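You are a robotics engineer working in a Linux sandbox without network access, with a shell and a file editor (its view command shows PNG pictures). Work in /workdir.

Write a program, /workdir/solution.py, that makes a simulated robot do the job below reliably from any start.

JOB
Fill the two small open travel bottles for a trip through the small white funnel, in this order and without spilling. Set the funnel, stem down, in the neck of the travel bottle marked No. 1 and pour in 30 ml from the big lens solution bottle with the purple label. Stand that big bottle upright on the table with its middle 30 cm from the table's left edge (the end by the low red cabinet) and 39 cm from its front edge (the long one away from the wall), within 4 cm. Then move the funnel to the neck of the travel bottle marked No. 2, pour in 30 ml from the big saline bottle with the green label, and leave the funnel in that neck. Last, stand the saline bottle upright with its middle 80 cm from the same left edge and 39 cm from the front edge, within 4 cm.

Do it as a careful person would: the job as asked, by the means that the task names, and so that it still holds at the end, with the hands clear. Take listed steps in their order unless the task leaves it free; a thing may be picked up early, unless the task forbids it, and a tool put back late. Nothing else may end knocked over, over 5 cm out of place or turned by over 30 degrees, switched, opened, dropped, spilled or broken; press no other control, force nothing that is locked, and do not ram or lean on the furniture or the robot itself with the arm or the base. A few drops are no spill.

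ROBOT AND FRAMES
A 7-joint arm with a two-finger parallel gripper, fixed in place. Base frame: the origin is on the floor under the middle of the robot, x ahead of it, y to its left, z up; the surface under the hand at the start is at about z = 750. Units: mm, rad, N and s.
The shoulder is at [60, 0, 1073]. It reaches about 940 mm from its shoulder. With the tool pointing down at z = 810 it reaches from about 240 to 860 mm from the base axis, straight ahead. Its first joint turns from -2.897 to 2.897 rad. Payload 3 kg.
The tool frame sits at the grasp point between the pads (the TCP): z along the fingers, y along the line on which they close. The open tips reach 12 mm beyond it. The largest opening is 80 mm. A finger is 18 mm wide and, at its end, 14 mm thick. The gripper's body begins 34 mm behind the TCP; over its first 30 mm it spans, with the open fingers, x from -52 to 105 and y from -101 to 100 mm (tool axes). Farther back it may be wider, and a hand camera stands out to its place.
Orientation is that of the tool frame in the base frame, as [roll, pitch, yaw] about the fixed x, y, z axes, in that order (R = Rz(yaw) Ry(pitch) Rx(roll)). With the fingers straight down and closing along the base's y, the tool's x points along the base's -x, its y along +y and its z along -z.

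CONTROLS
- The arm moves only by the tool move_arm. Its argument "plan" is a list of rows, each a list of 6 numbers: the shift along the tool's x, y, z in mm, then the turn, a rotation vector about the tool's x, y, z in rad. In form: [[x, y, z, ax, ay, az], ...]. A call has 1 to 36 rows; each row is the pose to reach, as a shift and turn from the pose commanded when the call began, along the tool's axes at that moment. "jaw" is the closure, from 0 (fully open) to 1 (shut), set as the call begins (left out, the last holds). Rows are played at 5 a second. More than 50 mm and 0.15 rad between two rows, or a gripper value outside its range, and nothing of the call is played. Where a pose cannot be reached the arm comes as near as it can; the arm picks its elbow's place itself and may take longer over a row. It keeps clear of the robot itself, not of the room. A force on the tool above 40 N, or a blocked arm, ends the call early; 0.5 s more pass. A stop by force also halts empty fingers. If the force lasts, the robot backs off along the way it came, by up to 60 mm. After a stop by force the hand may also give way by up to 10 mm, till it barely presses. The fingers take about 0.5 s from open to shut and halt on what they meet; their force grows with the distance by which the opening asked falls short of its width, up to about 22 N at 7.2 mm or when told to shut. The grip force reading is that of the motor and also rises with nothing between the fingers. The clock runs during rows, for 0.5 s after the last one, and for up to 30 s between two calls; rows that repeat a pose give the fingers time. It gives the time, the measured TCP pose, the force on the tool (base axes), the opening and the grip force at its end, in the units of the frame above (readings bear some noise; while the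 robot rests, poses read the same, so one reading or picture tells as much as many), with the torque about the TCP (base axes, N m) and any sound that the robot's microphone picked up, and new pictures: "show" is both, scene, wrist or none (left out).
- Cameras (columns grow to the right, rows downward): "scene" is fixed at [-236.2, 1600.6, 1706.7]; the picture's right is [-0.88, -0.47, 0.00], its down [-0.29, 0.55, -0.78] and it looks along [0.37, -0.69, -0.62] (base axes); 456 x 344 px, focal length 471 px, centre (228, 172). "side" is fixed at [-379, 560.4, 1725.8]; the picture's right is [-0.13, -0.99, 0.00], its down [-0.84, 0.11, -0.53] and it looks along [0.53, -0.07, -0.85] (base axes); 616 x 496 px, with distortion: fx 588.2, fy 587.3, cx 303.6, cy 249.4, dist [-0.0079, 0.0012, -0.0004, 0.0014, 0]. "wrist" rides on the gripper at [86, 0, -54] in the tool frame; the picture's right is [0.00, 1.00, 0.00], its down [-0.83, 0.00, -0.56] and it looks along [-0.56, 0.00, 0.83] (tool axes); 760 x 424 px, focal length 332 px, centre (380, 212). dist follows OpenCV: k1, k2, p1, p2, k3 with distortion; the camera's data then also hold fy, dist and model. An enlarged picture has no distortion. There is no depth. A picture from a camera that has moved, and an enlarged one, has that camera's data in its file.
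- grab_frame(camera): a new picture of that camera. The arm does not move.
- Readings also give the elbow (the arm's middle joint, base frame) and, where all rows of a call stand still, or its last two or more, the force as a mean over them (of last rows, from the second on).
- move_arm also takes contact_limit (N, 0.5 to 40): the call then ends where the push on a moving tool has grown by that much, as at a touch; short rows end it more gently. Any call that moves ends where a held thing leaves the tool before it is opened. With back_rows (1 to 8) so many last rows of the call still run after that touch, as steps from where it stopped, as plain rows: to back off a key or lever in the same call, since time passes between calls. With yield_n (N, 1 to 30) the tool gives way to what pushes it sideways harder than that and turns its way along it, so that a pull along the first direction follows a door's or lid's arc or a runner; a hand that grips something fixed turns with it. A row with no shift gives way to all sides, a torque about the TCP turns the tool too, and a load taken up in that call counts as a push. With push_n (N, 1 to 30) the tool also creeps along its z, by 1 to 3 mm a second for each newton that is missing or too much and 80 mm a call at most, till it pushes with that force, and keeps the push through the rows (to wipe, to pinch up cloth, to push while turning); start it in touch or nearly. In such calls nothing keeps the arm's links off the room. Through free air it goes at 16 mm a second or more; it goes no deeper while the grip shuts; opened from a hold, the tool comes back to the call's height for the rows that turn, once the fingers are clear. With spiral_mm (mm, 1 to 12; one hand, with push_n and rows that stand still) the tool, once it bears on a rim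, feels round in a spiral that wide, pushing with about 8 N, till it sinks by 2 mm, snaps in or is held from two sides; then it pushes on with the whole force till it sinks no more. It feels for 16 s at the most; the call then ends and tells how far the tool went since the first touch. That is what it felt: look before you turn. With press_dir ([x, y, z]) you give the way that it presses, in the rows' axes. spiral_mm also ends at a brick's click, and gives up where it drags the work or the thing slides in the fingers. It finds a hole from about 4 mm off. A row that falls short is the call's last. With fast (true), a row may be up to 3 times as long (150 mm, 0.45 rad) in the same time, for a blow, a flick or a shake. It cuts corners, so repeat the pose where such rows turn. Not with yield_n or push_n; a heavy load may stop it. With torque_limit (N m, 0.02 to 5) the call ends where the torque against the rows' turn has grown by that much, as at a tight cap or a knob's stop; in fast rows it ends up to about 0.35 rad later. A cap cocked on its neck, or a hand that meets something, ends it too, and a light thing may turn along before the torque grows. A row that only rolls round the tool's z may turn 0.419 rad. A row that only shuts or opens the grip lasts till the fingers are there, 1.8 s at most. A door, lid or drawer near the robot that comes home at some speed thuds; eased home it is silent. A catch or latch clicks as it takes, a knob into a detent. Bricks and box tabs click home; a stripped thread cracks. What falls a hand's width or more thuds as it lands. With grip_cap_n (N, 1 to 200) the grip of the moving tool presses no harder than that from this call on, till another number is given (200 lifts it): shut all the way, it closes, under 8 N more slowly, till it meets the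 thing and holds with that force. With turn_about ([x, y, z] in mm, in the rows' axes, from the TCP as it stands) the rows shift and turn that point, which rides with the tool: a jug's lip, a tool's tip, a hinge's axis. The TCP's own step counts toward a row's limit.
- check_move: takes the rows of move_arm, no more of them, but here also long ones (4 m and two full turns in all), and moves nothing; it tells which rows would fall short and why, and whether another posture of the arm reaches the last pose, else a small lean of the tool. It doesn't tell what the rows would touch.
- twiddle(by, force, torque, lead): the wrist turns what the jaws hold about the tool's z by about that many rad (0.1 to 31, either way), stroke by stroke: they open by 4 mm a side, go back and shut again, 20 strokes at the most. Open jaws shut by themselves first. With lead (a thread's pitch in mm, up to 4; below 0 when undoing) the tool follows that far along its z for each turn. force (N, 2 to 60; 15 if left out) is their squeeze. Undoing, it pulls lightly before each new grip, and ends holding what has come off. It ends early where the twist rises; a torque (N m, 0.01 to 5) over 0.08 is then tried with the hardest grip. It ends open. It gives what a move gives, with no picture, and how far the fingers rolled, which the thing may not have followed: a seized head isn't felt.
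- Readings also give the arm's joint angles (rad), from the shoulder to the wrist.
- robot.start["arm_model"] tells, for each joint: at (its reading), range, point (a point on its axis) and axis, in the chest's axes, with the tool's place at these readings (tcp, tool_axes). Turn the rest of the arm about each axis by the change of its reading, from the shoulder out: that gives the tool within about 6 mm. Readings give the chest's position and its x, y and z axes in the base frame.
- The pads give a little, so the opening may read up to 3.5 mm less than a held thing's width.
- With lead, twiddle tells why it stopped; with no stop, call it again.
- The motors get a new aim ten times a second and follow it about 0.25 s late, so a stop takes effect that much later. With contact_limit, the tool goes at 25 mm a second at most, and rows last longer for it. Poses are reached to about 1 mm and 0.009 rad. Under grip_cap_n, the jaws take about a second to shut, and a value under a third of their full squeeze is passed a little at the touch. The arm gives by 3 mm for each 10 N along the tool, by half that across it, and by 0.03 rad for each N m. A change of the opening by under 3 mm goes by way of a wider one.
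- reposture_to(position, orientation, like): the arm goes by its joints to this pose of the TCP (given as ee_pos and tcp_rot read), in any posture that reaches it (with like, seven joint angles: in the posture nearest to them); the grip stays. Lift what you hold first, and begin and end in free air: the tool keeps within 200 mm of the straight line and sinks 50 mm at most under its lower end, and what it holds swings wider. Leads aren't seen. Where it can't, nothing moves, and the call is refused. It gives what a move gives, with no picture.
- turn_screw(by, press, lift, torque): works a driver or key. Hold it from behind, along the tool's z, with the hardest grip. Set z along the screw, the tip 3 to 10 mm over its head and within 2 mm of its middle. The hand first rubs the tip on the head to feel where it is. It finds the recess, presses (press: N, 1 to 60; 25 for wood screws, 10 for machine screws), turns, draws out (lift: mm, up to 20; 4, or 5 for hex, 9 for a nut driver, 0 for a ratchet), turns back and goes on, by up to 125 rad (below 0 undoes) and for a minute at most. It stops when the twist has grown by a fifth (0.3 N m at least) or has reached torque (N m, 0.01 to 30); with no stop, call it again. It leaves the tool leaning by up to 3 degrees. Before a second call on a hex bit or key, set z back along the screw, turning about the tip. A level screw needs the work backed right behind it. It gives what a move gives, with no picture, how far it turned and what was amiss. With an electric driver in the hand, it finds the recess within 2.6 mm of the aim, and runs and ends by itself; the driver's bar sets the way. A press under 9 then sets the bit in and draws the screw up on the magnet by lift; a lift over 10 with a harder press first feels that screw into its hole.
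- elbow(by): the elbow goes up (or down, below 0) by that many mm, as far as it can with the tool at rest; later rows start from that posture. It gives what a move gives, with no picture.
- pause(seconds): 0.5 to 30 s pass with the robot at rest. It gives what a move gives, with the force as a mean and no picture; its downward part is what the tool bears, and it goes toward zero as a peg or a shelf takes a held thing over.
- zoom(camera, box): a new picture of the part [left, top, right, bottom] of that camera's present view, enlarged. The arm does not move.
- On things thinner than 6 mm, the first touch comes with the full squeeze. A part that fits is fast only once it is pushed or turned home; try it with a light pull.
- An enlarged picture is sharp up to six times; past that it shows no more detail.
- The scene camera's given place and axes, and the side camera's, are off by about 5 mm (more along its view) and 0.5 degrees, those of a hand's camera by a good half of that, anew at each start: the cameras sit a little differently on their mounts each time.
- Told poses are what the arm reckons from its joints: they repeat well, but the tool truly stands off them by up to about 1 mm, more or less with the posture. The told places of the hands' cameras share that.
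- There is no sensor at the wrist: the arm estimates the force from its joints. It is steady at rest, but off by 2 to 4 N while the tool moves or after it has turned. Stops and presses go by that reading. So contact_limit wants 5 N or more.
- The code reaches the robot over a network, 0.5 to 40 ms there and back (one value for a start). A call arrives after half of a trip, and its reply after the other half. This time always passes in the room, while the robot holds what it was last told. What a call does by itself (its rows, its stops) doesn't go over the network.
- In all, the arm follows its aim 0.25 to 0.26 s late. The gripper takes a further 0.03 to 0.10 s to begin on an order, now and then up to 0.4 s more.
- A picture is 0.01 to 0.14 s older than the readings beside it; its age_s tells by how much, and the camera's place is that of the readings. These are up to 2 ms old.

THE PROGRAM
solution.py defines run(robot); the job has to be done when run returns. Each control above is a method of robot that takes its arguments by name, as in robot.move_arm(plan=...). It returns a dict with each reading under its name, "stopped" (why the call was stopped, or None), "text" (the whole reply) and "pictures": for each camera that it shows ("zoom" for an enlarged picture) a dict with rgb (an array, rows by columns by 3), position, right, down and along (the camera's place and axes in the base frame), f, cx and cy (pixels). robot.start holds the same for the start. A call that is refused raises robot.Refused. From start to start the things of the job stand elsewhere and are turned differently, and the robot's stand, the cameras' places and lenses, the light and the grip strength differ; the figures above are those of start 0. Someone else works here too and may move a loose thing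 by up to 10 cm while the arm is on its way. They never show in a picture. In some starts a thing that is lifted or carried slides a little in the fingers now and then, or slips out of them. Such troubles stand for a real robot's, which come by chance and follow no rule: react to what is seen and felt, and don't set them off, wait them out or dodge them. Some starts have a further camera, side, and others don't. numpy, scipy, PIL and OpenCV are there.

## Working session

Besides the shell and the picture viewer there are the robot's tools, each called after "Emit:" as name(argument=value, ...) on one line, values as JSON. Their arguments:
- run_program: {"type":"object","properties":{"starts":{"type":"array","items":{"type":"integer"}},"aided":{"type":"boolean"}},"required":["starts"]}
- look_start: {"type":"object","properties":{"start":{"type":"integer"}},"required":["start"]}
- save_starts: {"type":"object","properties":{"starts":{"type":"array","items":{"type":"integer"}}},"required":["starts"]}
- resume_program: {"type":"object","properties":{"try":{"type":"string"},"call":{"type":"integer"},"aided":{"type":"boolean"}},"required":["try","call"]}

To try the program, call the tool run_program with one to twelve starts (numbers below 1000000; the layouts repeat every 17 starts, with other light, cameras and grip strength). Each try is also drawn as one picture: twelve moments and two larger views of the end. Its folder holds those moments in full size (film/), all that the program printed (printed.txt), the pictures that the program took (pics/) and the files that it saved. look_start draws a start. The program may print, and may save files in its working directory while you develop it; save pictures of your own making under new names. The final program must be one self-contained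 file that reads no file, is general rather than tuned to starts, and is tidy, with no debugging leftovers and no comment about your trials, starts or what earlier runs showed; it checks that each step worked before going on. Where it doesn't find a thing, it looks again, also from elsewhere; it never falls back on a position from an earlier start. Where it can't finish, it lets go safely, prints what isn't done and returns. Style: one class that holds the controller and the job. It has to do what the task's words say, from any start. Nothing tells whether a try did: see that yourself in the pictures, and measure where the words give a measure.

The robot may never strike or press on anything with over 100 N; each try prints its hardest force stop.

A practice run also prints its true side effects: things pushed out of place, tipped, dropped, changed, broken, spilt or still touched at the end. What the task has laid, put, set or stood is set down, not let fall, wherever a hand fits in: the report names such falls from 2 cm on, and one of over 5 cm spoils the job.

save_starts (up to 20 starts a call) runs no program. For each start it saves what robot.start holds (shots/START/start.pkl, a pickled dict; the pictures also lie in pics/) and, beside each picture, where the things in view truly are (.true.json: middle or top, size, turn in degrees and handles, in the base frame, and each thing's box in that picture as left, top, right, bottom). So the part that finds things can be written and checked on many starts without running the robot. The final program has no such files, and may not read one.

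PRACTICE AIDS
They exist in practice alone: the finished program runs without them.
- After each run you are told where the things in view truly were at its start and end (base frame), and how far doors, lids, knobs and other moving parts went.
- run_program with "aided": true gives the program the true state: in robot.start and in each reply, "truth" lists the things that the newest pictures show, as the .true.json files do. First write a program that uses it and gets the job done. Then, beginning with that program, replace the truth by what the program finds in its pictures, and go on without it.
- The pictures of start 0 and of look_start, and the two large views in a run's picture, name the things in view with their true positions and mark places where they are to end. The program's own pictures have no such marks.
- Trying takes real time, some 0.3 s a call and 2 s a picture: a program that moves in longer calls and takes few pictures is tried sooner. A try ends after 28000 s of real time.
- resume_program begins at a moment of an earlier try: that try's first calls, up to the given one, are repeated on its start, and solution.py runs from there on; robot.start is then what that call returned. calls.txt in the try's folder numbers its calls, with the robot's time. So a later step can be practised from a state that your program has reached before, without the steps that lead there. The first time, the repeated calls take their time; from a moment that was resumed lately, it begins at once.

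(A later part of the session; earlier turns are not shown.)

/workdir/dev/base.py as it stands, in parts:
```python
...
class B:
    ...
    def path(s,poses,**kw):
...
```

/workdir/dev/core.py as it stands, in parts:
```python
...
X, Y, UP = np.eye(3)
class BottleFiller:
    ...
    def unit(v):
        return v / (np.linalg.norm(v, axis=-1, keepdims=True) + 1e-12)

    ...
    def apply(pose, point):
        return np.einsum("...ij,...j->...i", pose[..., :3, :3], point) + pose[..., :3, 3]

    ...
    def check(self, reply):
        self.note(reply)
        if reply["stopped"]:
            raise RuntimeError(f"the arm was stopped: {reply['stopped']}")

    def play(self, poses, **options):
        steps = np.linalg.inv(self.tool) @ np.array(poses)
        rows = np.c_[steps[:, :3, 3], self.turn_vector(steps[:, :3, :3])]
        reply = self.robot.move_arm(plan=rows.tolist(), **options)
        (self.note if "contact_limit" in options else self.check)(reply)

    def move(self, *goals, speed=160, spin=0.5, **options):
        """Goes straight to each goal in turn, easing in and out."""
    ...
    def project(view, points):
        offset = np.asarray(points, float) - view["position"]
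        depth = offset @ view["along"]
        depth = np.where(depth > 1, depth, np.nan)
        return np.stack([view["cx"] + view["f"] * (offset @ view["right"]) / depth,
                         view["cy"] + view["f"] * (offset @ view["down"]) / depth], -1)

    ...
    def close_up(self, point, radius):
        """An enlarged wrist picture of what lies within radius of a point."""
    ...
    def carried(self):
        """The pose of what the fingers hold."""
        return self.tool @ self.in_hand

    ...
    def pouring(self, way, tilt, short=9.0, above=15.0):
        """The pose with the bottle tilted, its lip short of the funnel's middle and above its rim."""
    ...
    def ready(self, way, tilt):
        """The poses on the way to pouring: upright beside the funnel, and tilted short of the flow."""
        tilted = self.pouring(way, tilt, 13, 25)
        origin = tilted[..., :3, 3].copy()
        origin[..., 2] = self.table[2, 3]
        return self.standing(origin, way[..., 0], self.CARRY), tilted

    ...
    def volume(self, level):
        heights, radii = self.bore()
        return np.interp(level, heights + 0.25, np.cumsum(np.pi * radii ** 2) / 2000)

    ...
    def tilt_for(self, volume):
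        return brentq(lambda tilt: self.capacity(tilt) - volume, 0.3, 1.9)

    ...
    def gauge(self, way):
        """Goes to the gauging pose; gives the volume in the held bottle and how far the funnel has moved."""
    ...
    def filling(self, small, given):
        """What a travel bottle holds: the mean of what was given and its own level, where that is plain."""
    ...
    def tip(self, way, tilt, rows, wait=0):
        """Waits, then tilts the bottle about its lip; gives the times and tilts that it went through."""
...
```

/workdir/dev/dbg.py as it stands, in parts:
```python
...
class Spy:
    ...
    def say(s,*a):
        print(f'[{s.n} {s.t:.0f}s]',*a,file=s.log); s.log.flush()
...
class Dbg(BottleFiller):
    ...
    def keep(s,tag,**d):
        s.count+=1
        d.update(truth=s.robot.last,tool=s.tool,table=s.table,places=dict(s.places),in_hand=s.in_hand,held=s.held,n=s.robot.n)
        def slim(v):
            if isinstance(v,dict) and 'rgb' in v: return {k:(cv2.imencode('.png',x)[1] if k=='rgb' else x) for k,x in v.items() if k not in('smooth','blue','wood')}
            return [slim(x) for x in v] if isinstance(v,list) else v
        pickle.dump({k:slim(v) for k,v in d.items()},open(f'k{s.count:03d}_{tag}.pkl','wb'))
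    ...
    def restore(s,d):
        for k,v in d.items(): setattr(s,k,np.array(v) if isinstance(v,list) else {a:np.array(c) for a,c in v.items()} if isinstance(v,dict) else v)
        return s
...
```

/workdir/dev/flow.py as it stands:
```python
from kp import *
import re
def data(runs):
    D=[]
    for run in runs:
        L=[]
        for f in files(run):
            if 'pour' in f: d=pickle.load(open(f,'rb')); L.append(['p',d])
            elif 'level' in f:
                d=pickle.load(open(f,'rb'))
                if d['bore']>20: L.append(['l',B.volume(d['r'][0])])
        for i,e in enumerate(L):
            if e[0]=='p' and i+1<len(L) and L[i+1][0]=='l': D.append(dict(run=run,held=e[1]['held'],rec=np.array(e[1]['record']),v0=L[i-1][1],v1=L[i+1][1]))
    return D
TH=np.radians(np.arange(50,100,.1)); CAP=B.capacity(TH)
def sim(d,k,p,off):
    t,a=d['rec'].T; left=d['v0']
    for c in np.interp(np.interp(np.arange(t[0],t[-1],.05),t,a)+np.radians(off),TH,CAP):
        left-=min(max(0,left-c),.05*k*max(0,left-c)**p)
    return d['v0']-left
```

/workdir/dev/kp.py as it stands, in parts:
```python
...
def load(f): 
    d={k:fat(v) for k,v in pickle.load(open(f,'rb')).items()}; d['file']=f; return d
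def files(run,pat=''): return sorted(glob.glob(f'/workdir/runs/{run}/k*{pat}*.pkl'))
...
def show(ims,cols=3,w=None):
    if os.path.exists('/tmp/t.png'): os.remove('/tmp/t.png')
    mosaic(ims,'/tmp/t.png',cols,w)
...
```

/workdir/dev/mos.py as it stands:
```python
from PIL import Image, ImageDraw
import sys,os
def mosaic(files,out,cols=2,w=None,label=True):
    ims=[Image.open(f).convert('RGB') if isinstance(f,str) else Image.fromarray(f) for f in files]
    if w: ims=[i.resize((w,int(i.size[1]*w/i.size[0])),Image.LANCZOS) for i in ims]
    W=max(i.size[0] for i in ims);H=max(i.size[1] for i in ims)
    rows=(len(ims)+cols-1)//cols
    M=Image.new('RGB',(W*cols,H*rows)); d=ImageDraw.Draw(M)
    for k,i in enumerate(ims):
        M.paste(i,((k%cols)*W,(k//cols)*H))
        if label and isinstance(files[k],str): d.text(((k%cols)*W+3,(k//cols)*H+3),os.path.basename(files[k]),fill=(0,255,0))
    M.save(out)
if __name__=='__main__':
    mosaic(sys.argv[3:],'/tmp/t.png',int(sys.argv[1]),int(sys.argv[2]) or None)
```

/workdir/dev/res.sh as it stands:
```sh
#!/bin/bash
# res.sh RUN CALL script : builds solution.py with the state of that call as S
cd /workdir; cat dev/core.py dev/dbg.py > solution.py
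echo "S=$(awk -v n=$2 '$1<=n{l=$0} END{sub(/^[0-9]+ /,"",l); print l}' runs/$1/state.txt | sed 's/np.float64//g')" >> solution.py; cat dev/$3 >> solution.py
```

View /tmp/t.png

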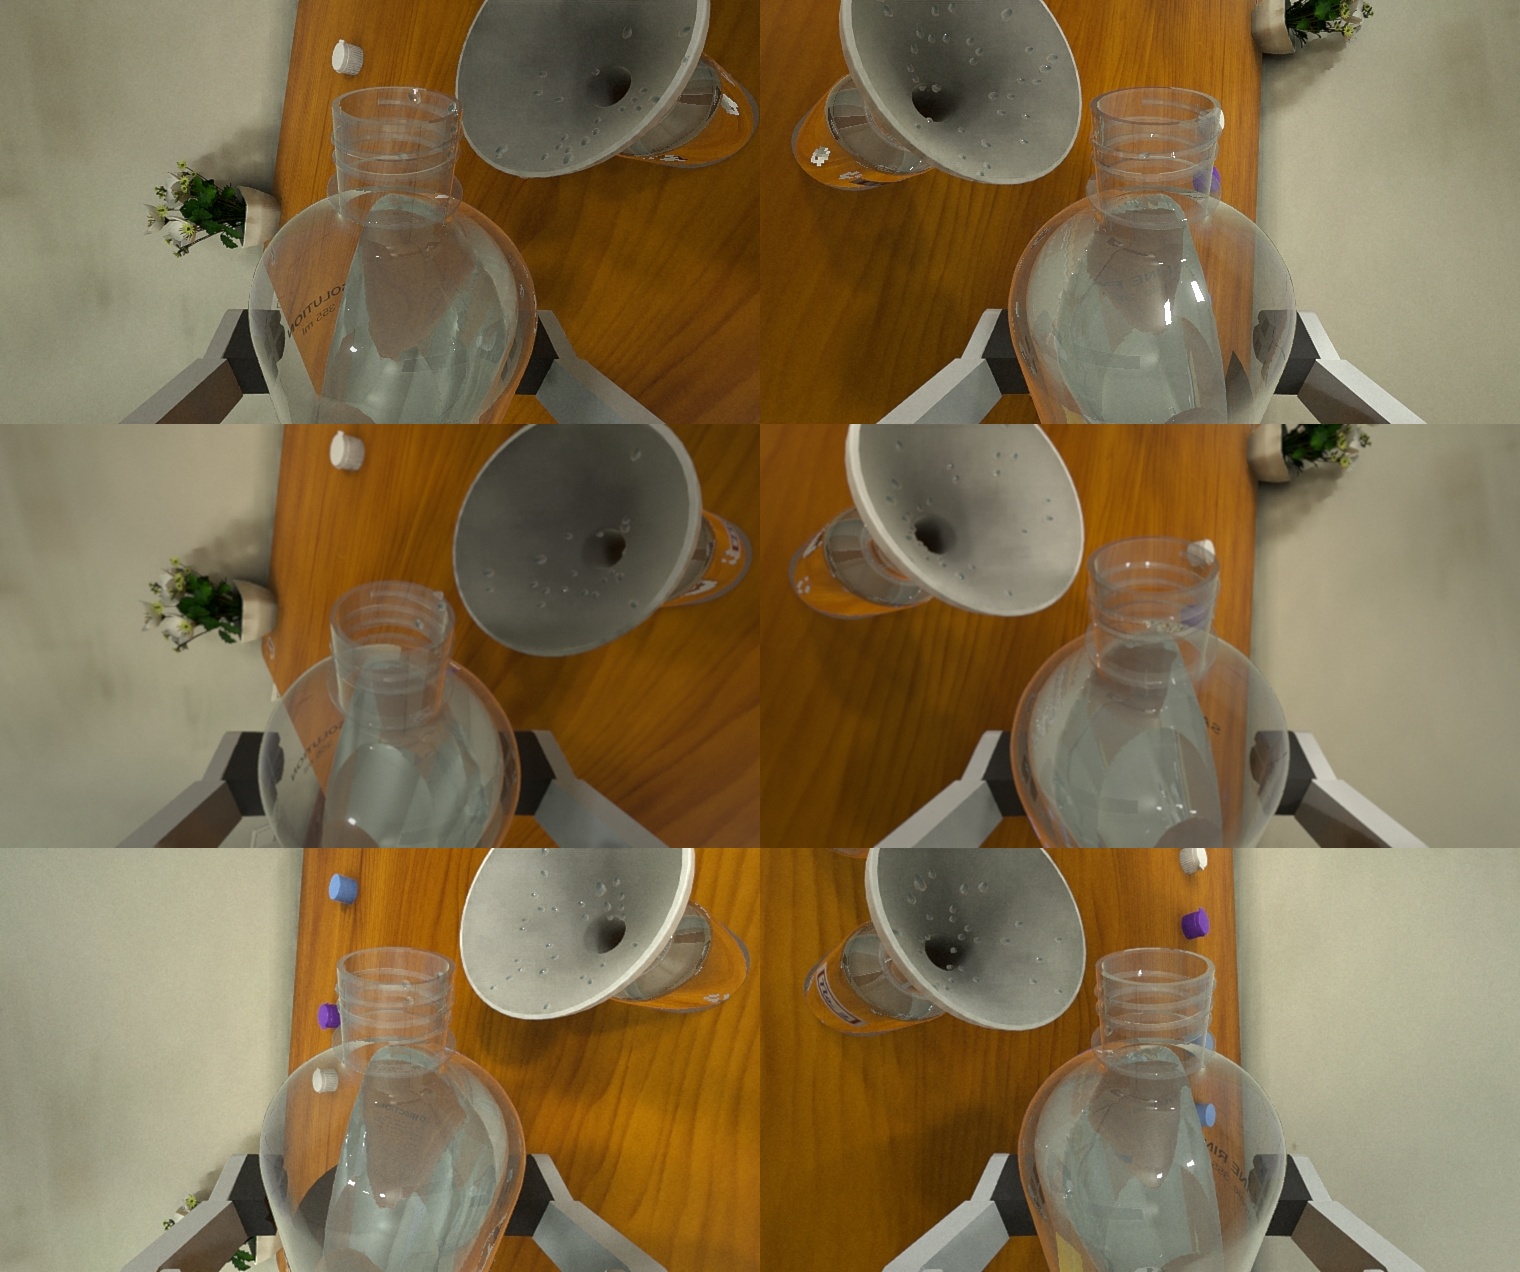

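```bash
cd /workdir; cat > dev/flow2.py <<'E'
from kp import *
from flow import TH,CAP,sim
def data(runs):
    D=[]
    for run in runs:
        L=[]
        for f in files(run):
            if 'pour' in f: d=pickle.load(open(f,'rb')); L.append(['p',d])
            elif 'level' in f:
                d=pickle.load(open(f,'rb'))
                if d['bore']>20 and d['r'][1]>.45: L.append(['l',B.volume(d['r'][0]),d['in_hand']])
        for i,e in enumerate(L):
            if e[0]=='p' and i+1<len(L) and L[i+1][0]=='l' and 'way' in e[1]:
                D.append(dict(run=run,held=e[1]['held'],rec=np.array(e[1]['record']),v0=L[i-1][1],v1=L[i+1][1],g0=L[i-1][2],g1=L[i+1][2],h=e[1]['in_hand'],way=e[1]['way']))
    return D
def dtilt(d,axis):
    """change of tilt if the bottle's axis in the hand were `axis`"""
    s=d['way'][1]; H=d['h'][:3,:3]
    toward=H@np.array([np.cos(s),np.sin(s),0])
    return np.dot(axis-H[:,2],toward)
def need(d,k=.016,p=2):
    offs=np.arange(-4,2,.1); g=np.array([sim(d,k,p,o) for o in offs])+1e-6*np.arange(len(offs))
    return np.interp(d['v0']-d['v1'],g,offs)
E
dev/py <<'E'
from flow2 import *
runs=[os.path.basename(r) for r in sorted(glob.glob('/workdir/runs/02[02]_*'))]
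D=data(runs); pickle.dump(D,open('/tmp/D.pkl','wb'))
last=None
for d in D:
    if (d['run'],d['held'])!=last: print(d['run'],d['held'],np.degrees(d['way'][:2])); last=(d['run'],d['held'])
    o=need(d); f=lambda a:B.unit(a*(1,0,1)); dg=np.degrees
    sw=[dg(x[2,2]) for x in (d['g0'],d['h'],d['g1'])]; ln=[dg(x[1,2]) for x in (d['g0'],d['h'],d['g1'])]
    print('  got %5.1f hold %.1f off %5.2f | nolean %5.2f  g0 %5.2f g1 %5.2f | swing %5.1f %5.1f %5.1f lean %5.1f %5.1f %5.1f'%(d['v0']-d['v1'],d['rec'][6,0]-d['rec'][4,0],o,o-dg(dtilt(d,f(d['h'][:3,2]))),o-dg(dtilt(d,f(d['g0'][:3,2]))),o-dg(dtilt(d,f(d['g1'][:3,2]))),*sw,*ln))
E
```

```text
020_start26 lens solution bottle [ 30. -60.]
  got  11.0 hold 6.9 off -1.64 | nolean -1.41  g0 -2.09 g1 -1.44 | swing   0.6  -0.8  -0.7 lean  -0.1   0.3   0.2
  got   8.4 hold 6.9 off -1.57 | nolean -1.42  g0 -1.41 g1 -1.36 | swing  -0.7  -0.7  -0.8 lean   0.2   0.2   0.2
  got   7.7 hold 2.9 off -1.35 | nolean -1.20  g0 -0.90 g1 -1.21 | swing  -0.8  -0.2  -0.2 lean   0.2   0.2   0.3
  got   1.4 hold 1.9 off -1.56 | nolean -1.44  g0 -1.35 g1 -1.36 | swing  -0.2   0.0  -0.1 lean   0.3   0.1   0.3
  got   0.6 hold 1.1 off -1.71 | nolean -1.72  g0 -3.19 g1 -1.72 | swing  -0.1  -3.0  -3.1 lean   0.3  -0.0   0.1
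020_start26 saline bottle [105.  60.]
  got  15.8 hold 6.9 off -1.28 | nolean -1.34  g0 -1.19 g1 -1.24 | swing   0.8   1.1   0.9 lean   0.0   0.1  -0.0
  got  10.6 hold 3.0 off -1.00 | nolean -1.05  g0 -0.95 g1 -0.63 | swing   0.9   1.1   0.3 lean  -0.0   0.1  -0.0
  got   4.2 hold 1.1 off -0.77 | nolean -0.92  g0 -0.90 g1 -0.91 | swing   0.3   0.3   0.3 lean  -0.0   0.2   0.0
020_start27 lens solution bottle [ 30. -60.]
  got  16.3 hold 5.9 off -1.27 | nolean -1.37  g0 -1.46 g1 -1.45 | swing  -0.1  -0.2  -0.1 lean   0.0  -0.1  -0.1
  got   6.8 hold 2.2 off -1.39 | nolean -1.53  g0 -1.43 g1 -1.60 | swing  -0.1   0.1   0.2 lean  -0.1  -0.2   0.1
  got   7.2 hold 2.7 off -0.98 | nolean -1.07  g0 -1.08 g1 -0.67 | swing   0.2   0.2  -0.6 lean   0.1  -0.1   0.2
020_start27 saline bottle [105.  60.]
  got  20.5 hold 5.6 off -0.87 | nolean -1.06  g0 -1.21 g1 -1.03 | swing   0.7   0.4   0.3 lean   0.1   0.2   0.1
  got   9.5 hold 2.9 off -0.59 | nolean -0.80  g0 -0.84 g1  0.37 | swing   0.3   0.2  -2.1 lean   0.1   0.2   0.0
020_start28 lens solution bottle [ 30. -60.]
  got  15.7 hold 6.9 off -1.30 | nolean -1.47  g0 -1.53 g1 -1.37 | swing   0.6   0.5   0.3 lean  -0.3  -0.2  -0.1
  got   7.3 hold 2.5 off -1.37 | nolean -1.62  g0 -1.23 g1 -1.81 | swing   0.3   1.1   1.5 lean  -0.1  -0.3   0.0
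  got   1.8 hold 2.1 off -1.73 | nolean -1.85  g0 -2.12 g1 -1.57 | swing   1.5   0.9   0.4 lean   0.0  -0.1   0.0
  got   1.8 hold 0.9 off -1.54 | nolean -1.85  g0 -1.57 g1 -1.38 | swing  -0.1   0.3  -0.4 lean   0.1   0.4   0.1
  got   1.1 hold 2.1 off -1.45 | nolean -1.33  g0 -1.15 g1 -1.23 | swing  -0.1   0.3   0.1 lean   0.1   0.1   0.0
  got   0.5 hold 2.1 off -1.64 | nolean -1.53  g0 -1.35 g1 -1.24 | swing   0.1   0.4  -0.2 lean   0.0   0.1   0.1
  got   1.0 hold 1.2 off -1.69 | nolean -1.52  g0 -1.31 g1 -1.33 | swing  -0.2   0.3  -0.1 lean   0.1   0.2   0.1
  got   1.0 hold 0.7 off -1.69 | nolean -1.59  g0 -1.34 g1 -1.18 | swing  -0.1   0.4  -0.4 lean   0.1   0.1   0.0
020_start28 saline bottle [150.  45.]
  got  21.4 hold 6.9 off -0.71 | nolean -0.89  g0 -0.39 g1 -1.35 | swing  -0.4   0.3   1.0 lean  -0.6   0.2   0.2
  got   9.6 hold 2.1 off -0.50 | nolean -0.70  g0 -1.09 g1 -3.38 | swing   1.0   0.4   4.2 lean   0.2   0.3   0.7
020_start29 lens solution bottle [285. -45.]
  got   9.9 hold 6.9 off -1.70 | nolean -1.84  g0 -1.70 g1 -1.48 | swing  -0.1   0.1  -0.5 lean   0.1  -0.2  -0.0
  got  11.4 hold 4.4 off -1.49 | nolean -1.60  g0 -1.64 g1 -1.45 | swing  -0.5  -0.5  -0.7 lean  -0.0  -0.2  -0.0
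  got   4.8 hold 1.7 off -1.54 | nolean -1.58  g0 -1.49 g1 -1.23 | swing  -0.7  -0.6  -1.1 lean  -0.0  -0.1   0.0
  got   0.8 hold 0.9 off -1.95 | nolean -1.98  g0 -1.68 g1 -1.90 | swing  -1.1  -0.7  -0.8 lean   0.0  -0.0  -0.1
  got   3.3 hold 1.0 off -1.56 | nolean -1.66  g0 -1.68 g1 -1.44 | swing  -0.8  -0.8  -1.1 lean  -0.1  -0.1   0.0
020_start29 saline bottle [120. -60.]
  got  18.4 hold 6.9 off -1.06 | nolean -1.41  g0 -1.37 g1 -1.53 | swing   0.4   0.5   0.7 lean  -0.2  -0.4  -0.0
  got   5.5 hold 0.9 off -1.28 | nolean -1.36  g0 -1.52 g1 -1.04 | swing   0.7   0.4  -0.2 lean  -0.0  -0.1   0.2
  got   5.9 hold 1.6 off -0.94 | nolean -1.11  g0 -1.18 g1 -0.80 | swing  -0.2  -0.4  -1.0 lean   0.2  -0.2   0.1
020_start30 lens solution bottle [315. -60.]
  got  12.2 hold 6.9 off -1.45 | nolean -1.83  g0 -2.35 g1 -1.88 | swing   0.0  -1.0  -0.9 lean   0.1  -0.4  -0.3
  got  11.7 hold 2.6 off -1.21 | nolean -1.44  g0 -3.17 g1 -1.70 | swing  -0.9  -4.4  -3.9 lean  -0.3  -0.3  -0.1
  got   2.5 hold 0.9 off -1.53 | nolean -1.59  g0 -1.59 g1 -1.63 | swing  -3.9  -3.9  -3.8 lean  -0.1  -0.1  -0.1
  got   1.0 hold 1.2 off -1.76 | nolean -1.75  g0 -1.79 g1 -1.82 | swing  -3.8  -3.8  -3.7 lean  -0.1   0.0  -0.0
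  got   3.1 hold 0.5 off -1.40 | nolean -1.43  g0 -1.44 g1 -1.43 | swing  -3.7  -3.7  -3.7 lean  -0.0  -0.0  -0.0
020_start30 saline bottle [60. 60.]
  got  20.0 hold 5.7 off -0.92 | nolean -0.95  g0 -0.44 g1 -0.85 | swing  -1.1  -0.1  -0.3 lean  -0.1   0.0   0.0
  got   5.3 hold 1.5 off -1.16 | nolean -1.47  g0 -2.11 g1 -1.43 | swing  -0.3  -1.5  -1.6 lean   0.0   0.4   0.1
  got   2.8 hold 0.7 off -1.14 | nolean -1.30  g0 -1.02 g1 -1.30 | swing  -1.6  -1.1  -1.0 lean   0.1   0.2  -0.1
  got   3.4 hold 1.3 off -0.80 | nolean -1.11  g0 -1.82 g1 -1.25 | swing   0.2  -1.2  -0.9 lean   0.3   0.4   0.2
020_start31 lens solution bottle [330. -60.]
  got  17.6 hold 7.0 off -1.10 | nolean -1.13  g0 -1.08 g1 -1.09 | swing  -0.1   0.0  -0.0 lean   0.0  -0.0  -0.1
  got   7.0 hold 3.2 off -1.20 | nolean -1.53  g0 -1.61 g1 -1.40 | swing  -0.0  -0.2  -0.5 lean  -0.1  -0.4  -0.3
  got   3.7 hold 1.5 off -1.15 | nolean -1.51  g0 -1.41 g1 -1.39 | swing  -0.5  -0.3  -0.5 lean  -0.3  -0.4  -0.3
  got   1.3 hold 2.7 off -1.23 | nolean -1.55  g0 -1.40 g1 -1.27 | swing  -0.5  -0.2  -0.8 lean  -0.3  -0.4  -0.2
020_start31 saline bottle [75. 60.]
  got  19.4 hold 7.0 off -0.97 | nolean -1.32  g0 -1.38 g1 -1.37 | swing   0.5   0.4   0.5 lean   0.3   0.4   0.2
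  got   6.7 hold 1.8 off -1.09 | nolean -1.45  g0 -1.43 g1 -1.34 | swing   0.5   0.5   0.3 lean   0.2   0.4   0.0
  got   0.6 hold 1.6 off -1.63 | nolean -1.58  g0 -2.01 g1 -1.72 | swing   0.3  -0.6  -0.3 lean   0.0  -0.1   0.1
  got   1.8 hold 1.1 off -1.46 | nolean -1.45  g0 -1.37 g1 -1.96 | swing  -0.3  -0.1   0.9 lean   0.1  -0.0   0.1
020_start32 lens solution bottle [285. -60.]
  got  15.6 hold 6.9 off -1.32 | nolean -1.57  g0 -1.33 g1 -1.51 | swing   0.0   0.5   0.4 lean  -0.1  -0.3  -0.1
  got   8.3 hold 2.6 off -1.32 | nolean -1.54  g0 -1.52 g1 -1.49 | swing   0.4   0.4   0.3 lean  -0.1  -0.3  -0.1
  got   4.1 hold 1.1 off -1.28 | nolean -1.51  g0 -1.44 g1 -1.43 | swing   0.3   0.4   0.3 lean  -0.1  -0.3  -0.1
  got   1.6 hold 0.7 off -1.36 | nolean -1.62  g0 -1.58 g1 -1.64 | swing   0.3   0.4   0.4 lean  -0.1  -0.3  -0.1
  got   0.7 hold 1.3 off -1.49 | nolean -1.72  g0 -1.71 g1 -1.52 | swing   0.4   0.4   0.0 lean  -0.1  -0.3  -0.2
020_start32 saline bottle [15. 45.]
  got  15.0 hold 6.9 off -1.25 | nolean -1.44  g0 -1.28 g1 -1.37 | swing   0.2   0.4   0.3 lean   0.2   0.3   0.2
  got   5.0 hold 1.3 off -1.75 | nolean -1.91  g0 -1.80 g1 -1.66 | swing   0.3   0.5   0.1 lean   0.2   0.2   0.2
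  got   6.1 hold 1.1 off -1.45 | nolean -1.66  g0 -1.55 g1 -1.63 | swing   0.1   0.3   0.3 lean   0.2   0.3   0.2
  got   2.0 hold 0.5 off -1.59 | nolean -1.75  g0 -1.71 g1 -1.72 | swing   0.3   0.3   0.3 lean   0.2   0.2   0.1
  got   1.4 hold 0.7 off -1.68 | nolean -1.73  g0 -1.75 g1 -1.75 | swing   0.3   0.3   0.3 lean   0.1   0.1  -0.0
020_start33 lens solution bottle [300. -60.]
  got  11.3 hold 5.3 off -1.70 | nolean -1.96  g0 -1.75 g1 -1.77 | swing   0.3   0.7   0.3 lean  -0.2  -0.3  -0.3
  got  10.9 hold 2.7 off -1.44 | nolean -1.72  g0 -1.59 g1 -1.47 | swing   0.3   0.6   0.1 lean  -0.3  -0.3  -0.2
  got   5.3 hold 2.3 off -1.42 | nolean -1.65  g0 -1.47 g1 -1.65 | swing   0.1   0.5   0.5 lean  -0.2  -0.3  -0.3
  got   2.3 hold 2.1 off -1.36 | nolean -1.60  g0 -1.53 g1 -1.29 | swing   0.5   0.6  -0.0 lean  -0.3  -0.3  -0.2
020_start33 saline bottle [90. 45.]
  got  16.1 hold 7.0 off -1.06 | nolean -1.03  g0 -1.26 g1 -1.30 | swing   0.3   0.0   0.4 lean  -0.2  -0.0  -0.2
  got  10.3 hold 3.3 off -0.90 | nolean -0.77  g0 -0.92 g1 -0.91 | swing   0.4   0.2   0.4 lean  -0.2  -0.2  -0.2
  got   1.3 hold 1.7 off -1.30 | nolean -1.09  g0 -1.25 g1 -1.36 | swing   0.4   0.2   0.6 lean  -0.2  -0.3  -0.3
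  got   1.8 hold 1.5 off -1.17 | nolean -0.92  g0 -1.03 g1 -0.92 | swing   0.6   0.4   0.4 lean  -0.3  -0.3  -0.3
022_start35 lens solution bottle [ 15. -60.]
  got  14.2 hold 7.0 off -1.35 | nolean -1.43  g0 -1.48 g1 -1.76 | swing   0.7   0.6   1.3 lean   0.0  -0.1  -0.0
  got   4.7 hold 2.8 off -1.73 | nolean -1.75  g0 -2.58 g1 -1.84 | swing   1.3  -0.4  -0.2 lean  -0.0  -0.0   0.1
  got   3.7 hold 0.9 off -1.84 | nolean -1.87  g0 -1.76 g1  0.26 | swing  -0.2   0.0  -4.2 lean   0.1  -0.0  -0.2
  got   6.9 hold 1.7 off -1.33 | nolean -1.39  g0 -1.41 g1 -1.31 | swing  -4.2  -4.3  -4.5 lean  -0.2  -0.1  -0.2
022_start35 saline bottle [105.  60.]
  got  17.6 hold 7.0 off -1.00 | nolean -1.04  g0 -0.94 g1 -0.78 | swing   0.3   0.5   0.0 lean  -0.3   0.0  -0.2
  got   6.3 hold 3.6 off -1.27 | nolean -1.47  g0 -1.58 g1 -1.83 | swing   0.3   0.1   0.8 lean   0.2   0.2   0.1
  got   3.9 hold 1.8 off -1.18 | nolean -1.15  g0 -1.41 g1 -1.43 | swing   0.8   0.3   0.9 lean   0.1  -0.0   0.0
  got  -1.3 hold 0.7 off -4.00 | nolean -3.98  g0 -4.32 g1 -3.72 | swing   0.9   0.2  -0.3 lean   0.0  -0.0   0.0
  got   3.1 hold 1.0 off -0.84 | nolean -0.87  g0 -0.90 g1 -0.99 | swing   0.1   0.1   0.3 lean  -0.0   0.0  -0.1
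022_start36 lens solution bottle [  0. -60.]
  got   9.0 hold 7.0 off -1.69 | nolean -1.69  g0 -2.91 g1 -1.82 | swing  -0.0  -2.5  -2.2 lean   0.4  -0.0   0.1
  got   9.0 hold 3.7 off -1.67 | nolean -1.53  g0 -1.62 g1 -1.67 | swing  -2.2  -2.4  -2.1 lean   0.1   0.2   0.1
  got   4.2 hold 1.2 off -1.88 | nolean -1.85  g0 -2.07 g1 -1.85 | swing  -2.1  -2.6  -2.6 lean   0.1   0.0   0.0
  got   2.0 hold 1.5 off -2.05 | nolean -2.01  g0 -2.00 g1 -2.04 | swing  -2.6  -2.5  -2.5 lean   0.0   0.0   0.1
  got   3.9 hold 1.2 off -1.77 | nolean -1.72  g0 -1.76 g1 -1.99 | swing  -2.5  -2.6  -2.0 lean   0.1   0.1   0.1
022_start36 saline bottle [120.  45.]
  got  14.1 hold 6.9 off -1.51 | nolean -1.32  g0 -1.40 g1 -0.50 | swing   0.4   0.3  -0.9 lean  -0.4  -0.3  -0.4
  got  10.5 hold 3.0 off -1.25 | nolean -1.13  g0 -1.16 g1 -1.03 | swing  -0.9  -0.9  -1.0 lean  -0.4  -0.2  -0.4
  got   2.1 hold 0.5 off -1.57 | nolean -1.59  g0 -0.55 g1 -1.68 | swing  -1.0   0.4   0.6 lean  -0.4   0.0  -0.2
  got   1.3 hold 1.8 off -1.73 | nolean -1.74  g0 -1.93 g1 -2.25 | swing   0.6   0.3   1.0 lean  -0.2   0.0  -0.0
  got   2.0 hold 1.6 off -1.58 | nolean -1.52  g0 -2.46 g1 -2.15 | swing   1.0  -0.3   0.6 lean  -0.0  -0.1  -0.2
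022_start37 lens solution bottle [ 15. -60.]
  got  10.0 hold 7.0 off -1.59 | nolean -1.47  g0 -3.02 g1 -1.32 | swing  -0.8  -3.8  -4.1 lean   0.2   0.1   0.1
  got  -0.5 hold 4.3 off -4.00 | nolean -3.82  g0 -3.76 g1 -2.64 | swing  -4.1  -4.0  -6.4 lean   0.1   0.2   0.1
  got  13.0 hold 2.4 off -1.73 | nolean -1.57  g0 -1.55 g1 -1.52 | swing  -6.4  -6.3  -6.4 lean   0.1   0.2   0.1
  got   8.2 hold 3.2 off -1.42 | nolean -1.25  g0 -1.35 g1 -1.33 | swing  -6.4  -6.6  -6.5 lean   0.1   0.2   0.1
022_start37 saline bottle [120.  60.]
  got  19.0 hold 3.6 off -1.03 | nolean -1.10  g0 -1.20 g1 -1.18 | swing   0.9   0.7   0.9 lean   0.1   0.1   0.2
  got   7.7 hold 1.8 off -1.00 | nolean -1.17  g0 -1.47 g1 -0.91 | swing   0.9   0.3  -0.2 lean   0.2   0.2   0.1
  got   7.8 hold 2.4 off -0.32 | nolean -0.56  g0 -2.78 g1 -1.65 | swing  -0.2  -4.7  -2.5 lean   0.1   0.3   0.1
022_start38 lens solution bottle [330. -60.]
  got  12.2 hold 6.9 off -1.42 | nolean -1.65  g0 -1.61 g1 -1.56 | swing   0.1   0.2  -0.0 lean  -0.3  -0.3  -0.2
  got   8.0 hold 2.7 off -1.54 | nolean -1.73  g0 -1.69 g1 -1.71 | swing  -0.0   0.1   0.0 lean  -0.2  -0.2  -0.2
  got   5.6 hold 2.0 off -1.46 | nolean -1.71  g0 -1.65 g1 -1.66 | swing   0.0   0.1   0.0 lean  -0.2  -0.3  -0.2
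  got   1.6 hold 0.8 off -1.76 | nolean -1.99  g0 -1.88 g1 -1.89 | swing   0.0   0.2   0.1 lean  -0.2  -0.3  -0.1
  got   1.6 hold 1.7 off -1.69 | nolean -1.84  g0 -1.88 g1 -1.83 | swing   0.1  -0.0  -0.0 lean  -0.1  -0.2  -0.1
022_start38 saline bottle [75. 60.]
  got  22.2 hold 5.0 off -0.71 | nolean -0.64  g0 -0.68 g1 -0.79 | swing   0.5   0.4   0.7 lean  -0.3  -0.1  -0.4
  got   6.1 hold 1.9 off -0.83 | nolean -0.61  g0 -0.76 g1 -0.84 | swing   0.7   0.4   0.8 lean  -0.4  -0.3  -0.4
  got   1.0 hold 1.7 off -1.06 | nolean -0.90  g0 -1.09 g1 -1.02 | swing   0.8   0.5   0.7 lean  -0.4  -0.2  -0.4
  got   2.6 hold 0.7 off -0.54 | nolean -0.39  g0 -0.51 g1 -0.47 | swing   0.7   0.5   0.6 lean  -0.4  -0.2  -0.4
022_start39 lens solution bottle [315. -60.]
  got  11.3 hold 6.9 off -1.54 | nolean -1.30  g0 -1.07 g1 -1.11 | swing  -0.0   0.4   0.1 lean   0.3   0.3   0.3
  got   9.0 hold 2.7 off -1.55 | nolean -1.31  g0 -1.25 g1 -1.33 | swing   0.1   0.2   0.2 lean   0.3   0.3   0.2
  got   3.8 hold 0.7 off -1.78 | nolean -1.56  g0 -1.53 g1 -1.31 | swing   0.2   0.3  -0.2 lean   0.2   0.3   0.2
  got   7.5 hold 1.5 off -1.13 | nolean -0.93  g0 -0.93 g1 -1.03 | swing  -0.2  -0.2  -0.0 lean   0.2   0.2   0.3
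022_start39 saline bottle [60. 60.]
  got  18.6 hold 6.9 off -1.00 | nolean -1.15  g0 -1.17 g1 -1.22 | swing   0.4   0.4   0.5 lean   0.0   0.2   0.1
  got   7.6 hold 2.0 off -1.11 | nolean -1.22  g0 -1.27 g1 -1.11 | swing   0.5   0.4   0.2 lean   0.1   0.1   0.1
  got   2.1 hold 1.9 off -1.23 | nolean -1.31  g0 -1.23 g1 -1.39 | swing   0.2   0.4   0.5 lean   0.1   0.1   0.1
  got   1.9 hold 4.5 off -1.15 | nolean -1.24  g0 -1.30 g1 -1.24 | swing   0.5   0.4   0.4 lean   0.1   0.1   0.1
022_start40 lens solution bottle [  0. -60.]
  got  17.1 hold 7.1 off -1.01 | nolean -0.94  g0 -1.05 g1 -1.05 | swing  -0.2  -0.4  -0.2 lean   0.1   0.1   0.1
  got   7.1 hold 4.4 off -1.17 | nolean -1.21  g0 -1.09 g1 -1.18 | swing  -0.2   0.1   0.0 lean   0.1  -0.0   0.1
  got   3.5 hold 1.5 off -1.15 | nolean -1.20  g0 -1.16 g1 -1.10 | swing   0.0   0.1  -0.1 lean   0.1  -0.1   0.2
  got   1.1 hold 2.4 off -1.31 | nolean -1.35  g0 -1.34 g1 -1.35 | swing  -0.1  -0.1  -0.1 lean   0.2  -0.0   0.1
  got   2.0 hold 3.8 off -1.11 | nolean -1.16  g0 -1.19 g1 -1.11 | swing  -0.1  -0.2  -0.3 lean   0.1  -0.1   0.1
022_start40 saline bottle [90. 60.]
  got  14.3 hold 6.9 off -1.14 | nolean -1.30  g0 -1.34 g1 -1.44 | swing   0.3   0.2   0.5 lean   0.2   0.2   0.2
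  got  11.3 hold 3.1 off -0.95 | nolean -1.36  g0 -1.40 g1 -1.43 | swing   0.5   0.4   0.6 lean   0.2   0.5   0.4
  got   2.4 hold 0.8 off -1.15 | nolean -1.56  g0 -1.63 g1 -1.61 | swing   0.6   0.4   0.5 lean   0.4   0.5   0.5
  got   2.7 hold 2.6 off -0.94 | nolean -1.45  g0 -1.54 g1 -1.52 | swing   0.5   0.4   0.5 lean   0.5   0.6   0.5
022_start41 lens solution bottle [  0. -60.]
  got  13.7 hold 6.9 off -1.22 | nolean -1.53  g0 -1.79 g1 -0.99 | swing   0.2  -0.3  -1.4 lean   0.1  -0.4  -0.3
  got   7.3 hold 2.2 off -1.37 | nolean -1.63  g0 -1.53 g1 -1.40 | swing  -1.4  -1.2  -1.7 lean  -0.3  -0.3  -0.3
  got   2.8 hold 0.9 off -1.56 | nolean -1.72  g0 -1.53 g1 -1.55 | swing  -1.7  -1.3  -1.6 lean  -0.3  -0.2  -0.3
  got   6.5 hold 1.7 off -1.01 | nolean -1.37  g0 -1.58 g1 -1.41 | swing  -1.6  -2.0  -2.0 lean  -0.3  -0.4  -0.4
022_start41 saline bottle [105.  60.]
  got  26.1 hold 6.9 off -0.21 | nolean -0.42  g0  0.25 g1 -0.47 | swing  -1.8  -0.4  -0.3 lean  -0.0   0.2   0.2
  got   0.5 hold 0.8 off -1.55 | nolean -1.86  g0 -1.88 g1 -0.52 | swing  -0.3  -0.4  -3.0 lean   0.2   0.4  -0.1
  got   2.5 hold 1.1 off -1.08 | nolean -1.09  g0 -1.27 g1 -0.98 | swing  -3.0  -3.4  -3.6 lean  -0.1   0.0  -0.0
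022_start42 lens solution bottle [ 15. -60.]
  got  13.0 hold 3.7 off -1.56 | nolean -1.47  g0 -1.68 g1 -1.70 | swing   0.2  -0.2   0.2 lean  -0.0   0.1   0.1
  got   8.3 hold 7.0 off -1.30 | nolean -1.24  g0 -1.38 g1 -0.60 | swing   0.2  -0.0  -1.3 lean   0.1   0.1  -0.2
  got   2.1 hold 1.7 off -1.85 | nolean -1.87  g0 -1.59 g1 -1.37 | swing  -1.3  -0.8  -1.8 lean  -0.2  -0.0  -0.3
  got   7.9 hold 2.3 off -1.18 | nolean -1.27  g0 -1.24 g1 -1.30 | swing  -1.8  -1.7  -1.7 lean  -0.3  -0.1  -0.3
022_start42 saline bottle [105.  60.]
  got  15.0 hold 6.9 off -1.27 | nolean -1.35  g0 -0.96 g1 -1.01 | swing   0.1   0.9   0.2 lean  -0.0   0.1  -0.1
  got   8.1 hold 3.2 off -1.33 | nolean -1.38  g0 -1.13 g1 -1.27 | swing   0.2   0.7   0.5 lean  -0.1   0.1  -0.1
  got   4.1 hold 1.5 off -1.40 | nolean -1.44  g0 -1.35 g1 -0.95 | swing   0.5   0.7  -0.3 lean  -0.1   0.0   0.1
  got   4.3 hold 2.9 off -0.86 | nolean -1.15  g0 -1.30 g1 -1.29 | swing   0.7   0.4   0.6 lean   0.2   0.3   0.1
022_start43 lens solution bottle [ 30. -60.]
  got  13.6 hold 6.9 off -1.40 | nolean -2.30  g0 -7.15 g1 -2.18 | swing   0.5  -9.2  -9.4 lean  -0.1  -1.0  -1.0
  got  12.3 hold 5.3 off -0.94 | nolean -1.18  g0 -1.20 g1 -1.18 | swing   0.5   0.5   0.5 lean  -0.2  -0.3  -0.2
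  got   1.6 hold 1.2 off -1.29 | nolean -1.43  g0 -1.58 g1 -1.32 | swing   0.5   0.2  -0.0 lean  -0.2  -0.2  -0.1
  got   0.6 hold 1.7 off -1.43 | nolean -1.57  g0 -1.42 g1 -1.61 | swing  -0.0   0.3   0.4 lean  -0.1  -0.2  -0.1
  got  -0.3 hold 1.9 off -4.00 | nolean -4.17  g0 -3.90 g1 -3.96 | swing   0.4   0.9   0.5 lean  -0.1  -0.2  -0.1
  got   4.4 hold 2.0 off -1.10 | nolean -1.27  g0 -2.73 g1 -1.22 | swing   0.5  -2.4  -2.5 lean  -0.1  -0.2  -0.1
022_start43 saline bottle [105.  60.]
  got  14.9 hold 7.0 off -1.29 | nolean -1.64  g0 -3.61 g1 -1.34 | swing   0.6  -3.4  -4.0 lean   0.2   0.4   0.3
  got   8.9 hold 3.3 off -1.25 | nolean -1.67  g0 -1.47 g1 -1.68 | swing  -4.0  -3.6  -3.5 lean   0.3   0.5   0.2
  got   3.9 hold 0.7 off -1.23 | nolean -1.57  g0 -1.59 g1 -1.59 | swing  -3.5  -3.6  -3.5 lean   0.2   0.4   0.1
  got   1.6 hold 1.8 off -1.30 | nolean -1.55  g0 -1.67 g1 -1.63 | swing  -3.5  -3.8  -3.6 lean   0.1   0.3   0.1
022_start44 lens solution bottle [ 15. -60.]
  got  15.0 hold 6.9 off -1.37 | nolean -1.36  g0 -1.40 g1 -1.36 | swing   0.4   0.3   0.3 lean   0.1   0.0   0.1
  got   5.9 hold 3.5 off -1.58 | nolean -1.60  g0 -1.55 g1 -1.61 | swing   0.3   0.4   0.4 lean   0.1  -0.0   0.1
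  got   2.0 hold 1.1 off -2.02 | nolean -2.01  g0 -1.93 g1 -1.89 | swing   0.4   0.6   0.3 lean   0.1   0.0   0.2
  got   3.7 hold 0.5 off -1.90 | nolean -1.92  g0 -1.88 g1 -1.82 | swing   0.3   0.4   0.2 lean   0.2  -0.0   0.1
  got   2.4 hold 0.5 off -1.77 | nolean -1.77  g0 -1.84 g1 -1.91 | swing   0.2   0.1   0.3 lean   0.1   0.0   0.1
  got   2.3 hold 7.0 off -1.60 | nolean -1.67  g0 -1.69 g1 -1.59 | swing   0.3   0.3   0.1 lean   0.1  -0.1   0.2
022_start44 saline bottle [120.  60.]
  got  16.9 hold 6.0 off -1.24 | nolean -1.17  g0 -1.08 g1 -1.17 | swing   0.4   0.6   0.6 lean  -0.2  -0.1  -0.1
  got   4.3 hold 2.0 off -1.72 | nolean -1.60  g0 -1.51 g1 -1.51 | swing   0.6   0.8   0.6 lean  -0.1  -0.1  -0.1
  got   3.1 hold 1.3 off -1.86 | nolean -1.65  g0 -1.56 g1 -1.57 | swing   0.6   0.8   0.6 lean  -0.1  -0.2  -0.1
  got  10.5 hold 2.3 off -0.80 | nolean -0.93  g0 -1.32 g1 -1.20 | swing   0.6  -0.2   0.4 lean  -0.1   0.1  -0.2
```

```bash
cd /workdir; cat > dev/x_flow.py <<'E'

def run(robot):
    spy=Spy(robot); s=spy.owner=Dbg(spy); s.restore(S)
    small='travel bottle No. 2'; way=np.array([np.radians(120),np.radians(60),-1.]); volume=348.2
    brink=s.tilt_for(volume)+.021
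    s.tip(way,brink-.03,8)
    def look(tag):
        v=s.close_up(s.places[small]+50*UP,48)
        s.keep('watch',view=v,t=s.robot.t,tilt=np.arccos(s.carried()[2,2]))
        spy.say(tag,'t %.2f'%s.robot.t,'tilt %.2f'%np.degrees(np.arccos(s.carried()[2,2])))
    for i in range(22):
        s.play([s.pouring(way,brink-.01+.003*i)]); look('up')
    for i in range(8):
        s.check(spy.pause(seconds=1.0)); look('hold')
    s.tip(way,brink-.03,3); look('back'); s.check(spy.pause(seconds=2.0)); look('back')
    s.move(s.ready(way, brink - 0.14)[1], speed=12, spin=0.1)
    s.move(s.ready(way, brink - 0.14)[0], speed=60, spin=0.35)
    v,_=s.gauge(way); s.filling(small,volume-v)
E
dev/res.sh 022_start44 221 x_flow.py; grep -n "" runs/022_start44/calls.txt | sed -n 219,229p | cut -c1-160
```

```text
219:219 426.8 s move_arm
220:220 433.6 s move_arm
221:221 433.6 s grab_frame
222:222 436.1 s move_arm
223:223 437.6 s move_arm
224:224 444.2 s move_arm
225:225 446.8 s move_arm
226:226 452.6 s move_arm
227:227 456.4 s move_arm
228:228 458.4 s pause
229:229 458.4 s grab_frame
```

Emit:
resume_program(try="022_start44", call=221, aided=true)

```text
start 44: the program ran to its end; ended at 483 s after 72 calls; force stops 0; side effects: saline is still touched; picture: runs/023_start44/film.png
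truly, at the start (base frame, mm): small funnel middle [184.0, 467.0, 782.0], turned -45.0 degrees; travel bottle middle [189.0, 627.0, 790.0], turned 59.0 degrees; lens solution bottle middle [93.0, 687.0, 828.0], turned -45.0 degrees; table top [343.0, 739.0, 750.0], turned -45.0 degrees; travel bottle middle [295.0, 507.0, 790.0], turned 78.0 degrees; saline bottle middle [336.0, 405.0, 828.0], turned 99.0 degrees; dosing cup middle [184.0, 467.0, 771.0], turned -45.0 degrees
truly, at the end (base frame, mm): small funnel middle [295.0, 507.0, 833.0], turned -39.0 degrees; travel bottle middle [189.0, 627.0, 790.0], turned 59.0 degrees; lens solution bottle middle [177.0, 819.0, 828.0], turned -19.0 degrees; table top [343.0, 739.0, 750.0], turned -45.0 degrees; travel bottle middle [295.0, 507.0, 790.0], turned 81.0 degrees; saline bottle middle [558.0, 432.0, 963.0], turned 59.0 degrees; lens case cap middle [751.0, 433.0, 783.0], turned -45.0 degrees; travel bottle cap middle [595.0, 638.0, 761.0], turned -45.0 degrees; microfibre cloth middle [697.0, 284.0, 753.0], its own corners [[576.0, 279.0, 753.0], [698.0, 166.0, 753.0], [812.0, 287.0, 753.0], [690.0, 400.0, 753.0]], 100% lying open; travel bottle cap middle [539.0, 695.0, 761.0], turned -45.0 degrees; waste beaker middle [846.0, 387.0, 797.0], turned -45.0 degrees; dosing cup middle [184.0, 467.0, 771.0], turned -45.0 degrees; lens solution bottle flip lid middle [439.0, 794.0, 771.0], turned to -0.0 degrees (shut 0.0, open 150.0); lens solution bottle cap middle [440.0, 794.0, 759.0], turned -45.0 degrees
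truly, parts that move: saline bottle flip lid turns from 0 (shut) to 150 (open) degrees: -0 at the start, -0 to -0 on the way, -0 at the end; lens solution bottle flip lid turns from 0 (shut) to 150 (open) degrees: -0 at the start, -0 to -0 on the way, -0 at the end
```

```bash
cd /workdir; grep -E "up t|hold t|back t|FILL|level" runs/023_start44/log.txt | awk '{printf "%s %s %s %s | ", $3,$4,$5,$7}'; dev/py <<'E'
from kp import *
F=files('023_start44','watch')
ims=[]
for f in F[::2][:16]:
    d=load(f); im=d['view']['rgb'].copy(); cv2.putText(im,'%.1f %.2f'%(d['t'],np.degrees(d['tilt'])),(5,25),0,.8,(255,255,255),2); ims.append(im)
print(ims[0].shape)
show(ims,4,450)
E
```

```text
up t 436.40 73.09 | up t 437.10 73.33 | up t 438.00 73.57 | up t 438.70 73.51 | up t 439.50 73.92 | up t 440.20 73.64 | up t 440.90 74.33 | up t 441.80 74.36 | up t 442.50 74.41 | up t 443.20 74.79 | up t 444.00 74.63 | up t 444.70 74.89 | up t 445.40 75.26 | up t 446.20 75.27 | up t 446.90 75.52 | up t 447.70 75.95 | up t 448.40 75.78 | up t 449.20 75.77 | up t 449.90 76.33 | up t 450.70 76.32 | up t 451.40 76.69 | up t 452.20 76.66 | hold t 453.70 76.66 | hold t 455.20 76.66 | hold t 456.80 76.66 | hold t 458.30 76.66 | hold t 459.90 76.66 | hold t 461.40 76.66 | hold t 462.90 76.66 | hold t 464.50 76.66 | back t 465.60 72.08 | back t 468.10 72.01 | level 96.79 q -> | level 29.70 q -> | FILL 24.0 given  | (424, 760, 3)
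```

View /tmp/t.png

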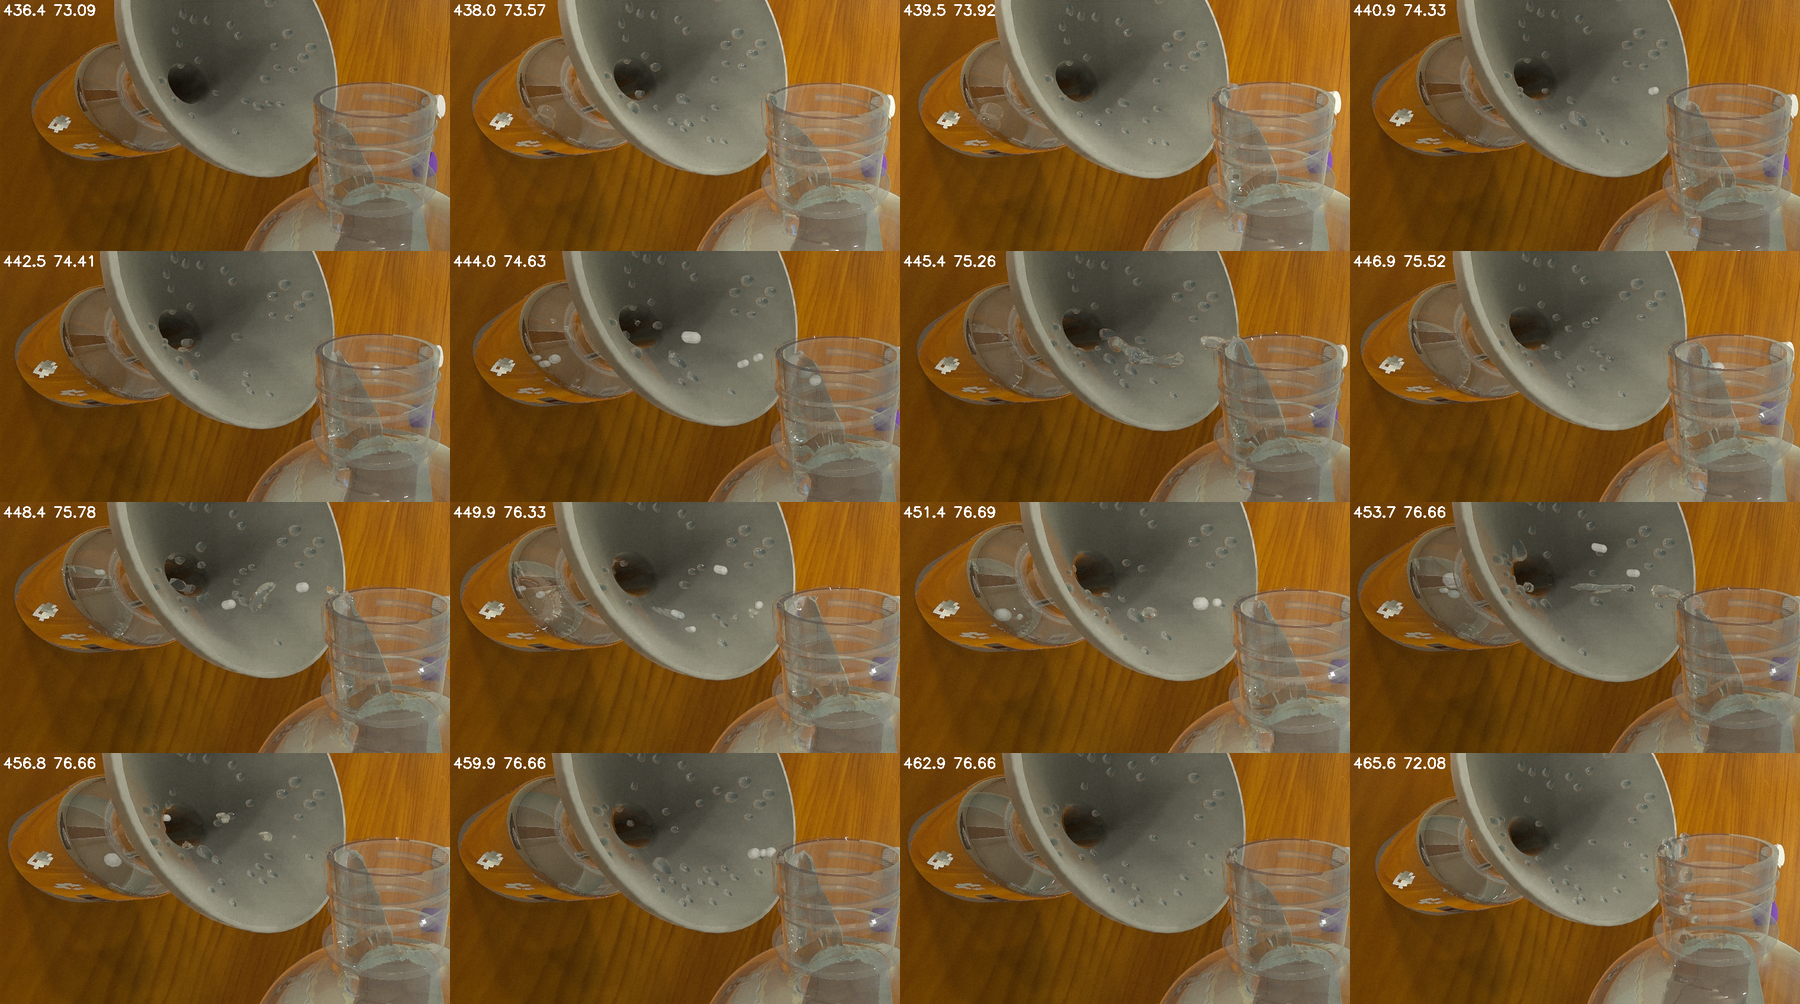

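```bash
cd /workdir; dev/py <<'E'
from kp import *
F=files('023_start44','watch')
ims=[]
for f in F[:32]:
    d=load(f); v=d['view']; lip=B.apply(d['tool']@d['in_hand'],148*UP); c=B.project(v,lip).astype(int)
    im=np.pad(v['rgb'],((200,200),(200,200),(0,0)))[c[1]+200-110:c[1]+200+110,c[0]+200-150:c[0]+200+70].copy()
    cv2.putText(im,'%.1f %.2f'%(d['t'],np.degrees(d['tilt'])),(5,15),0,.5,(255,255,255),1); ims.append(im)
show(ims,8,220)
E
```

```text
(no output)
```

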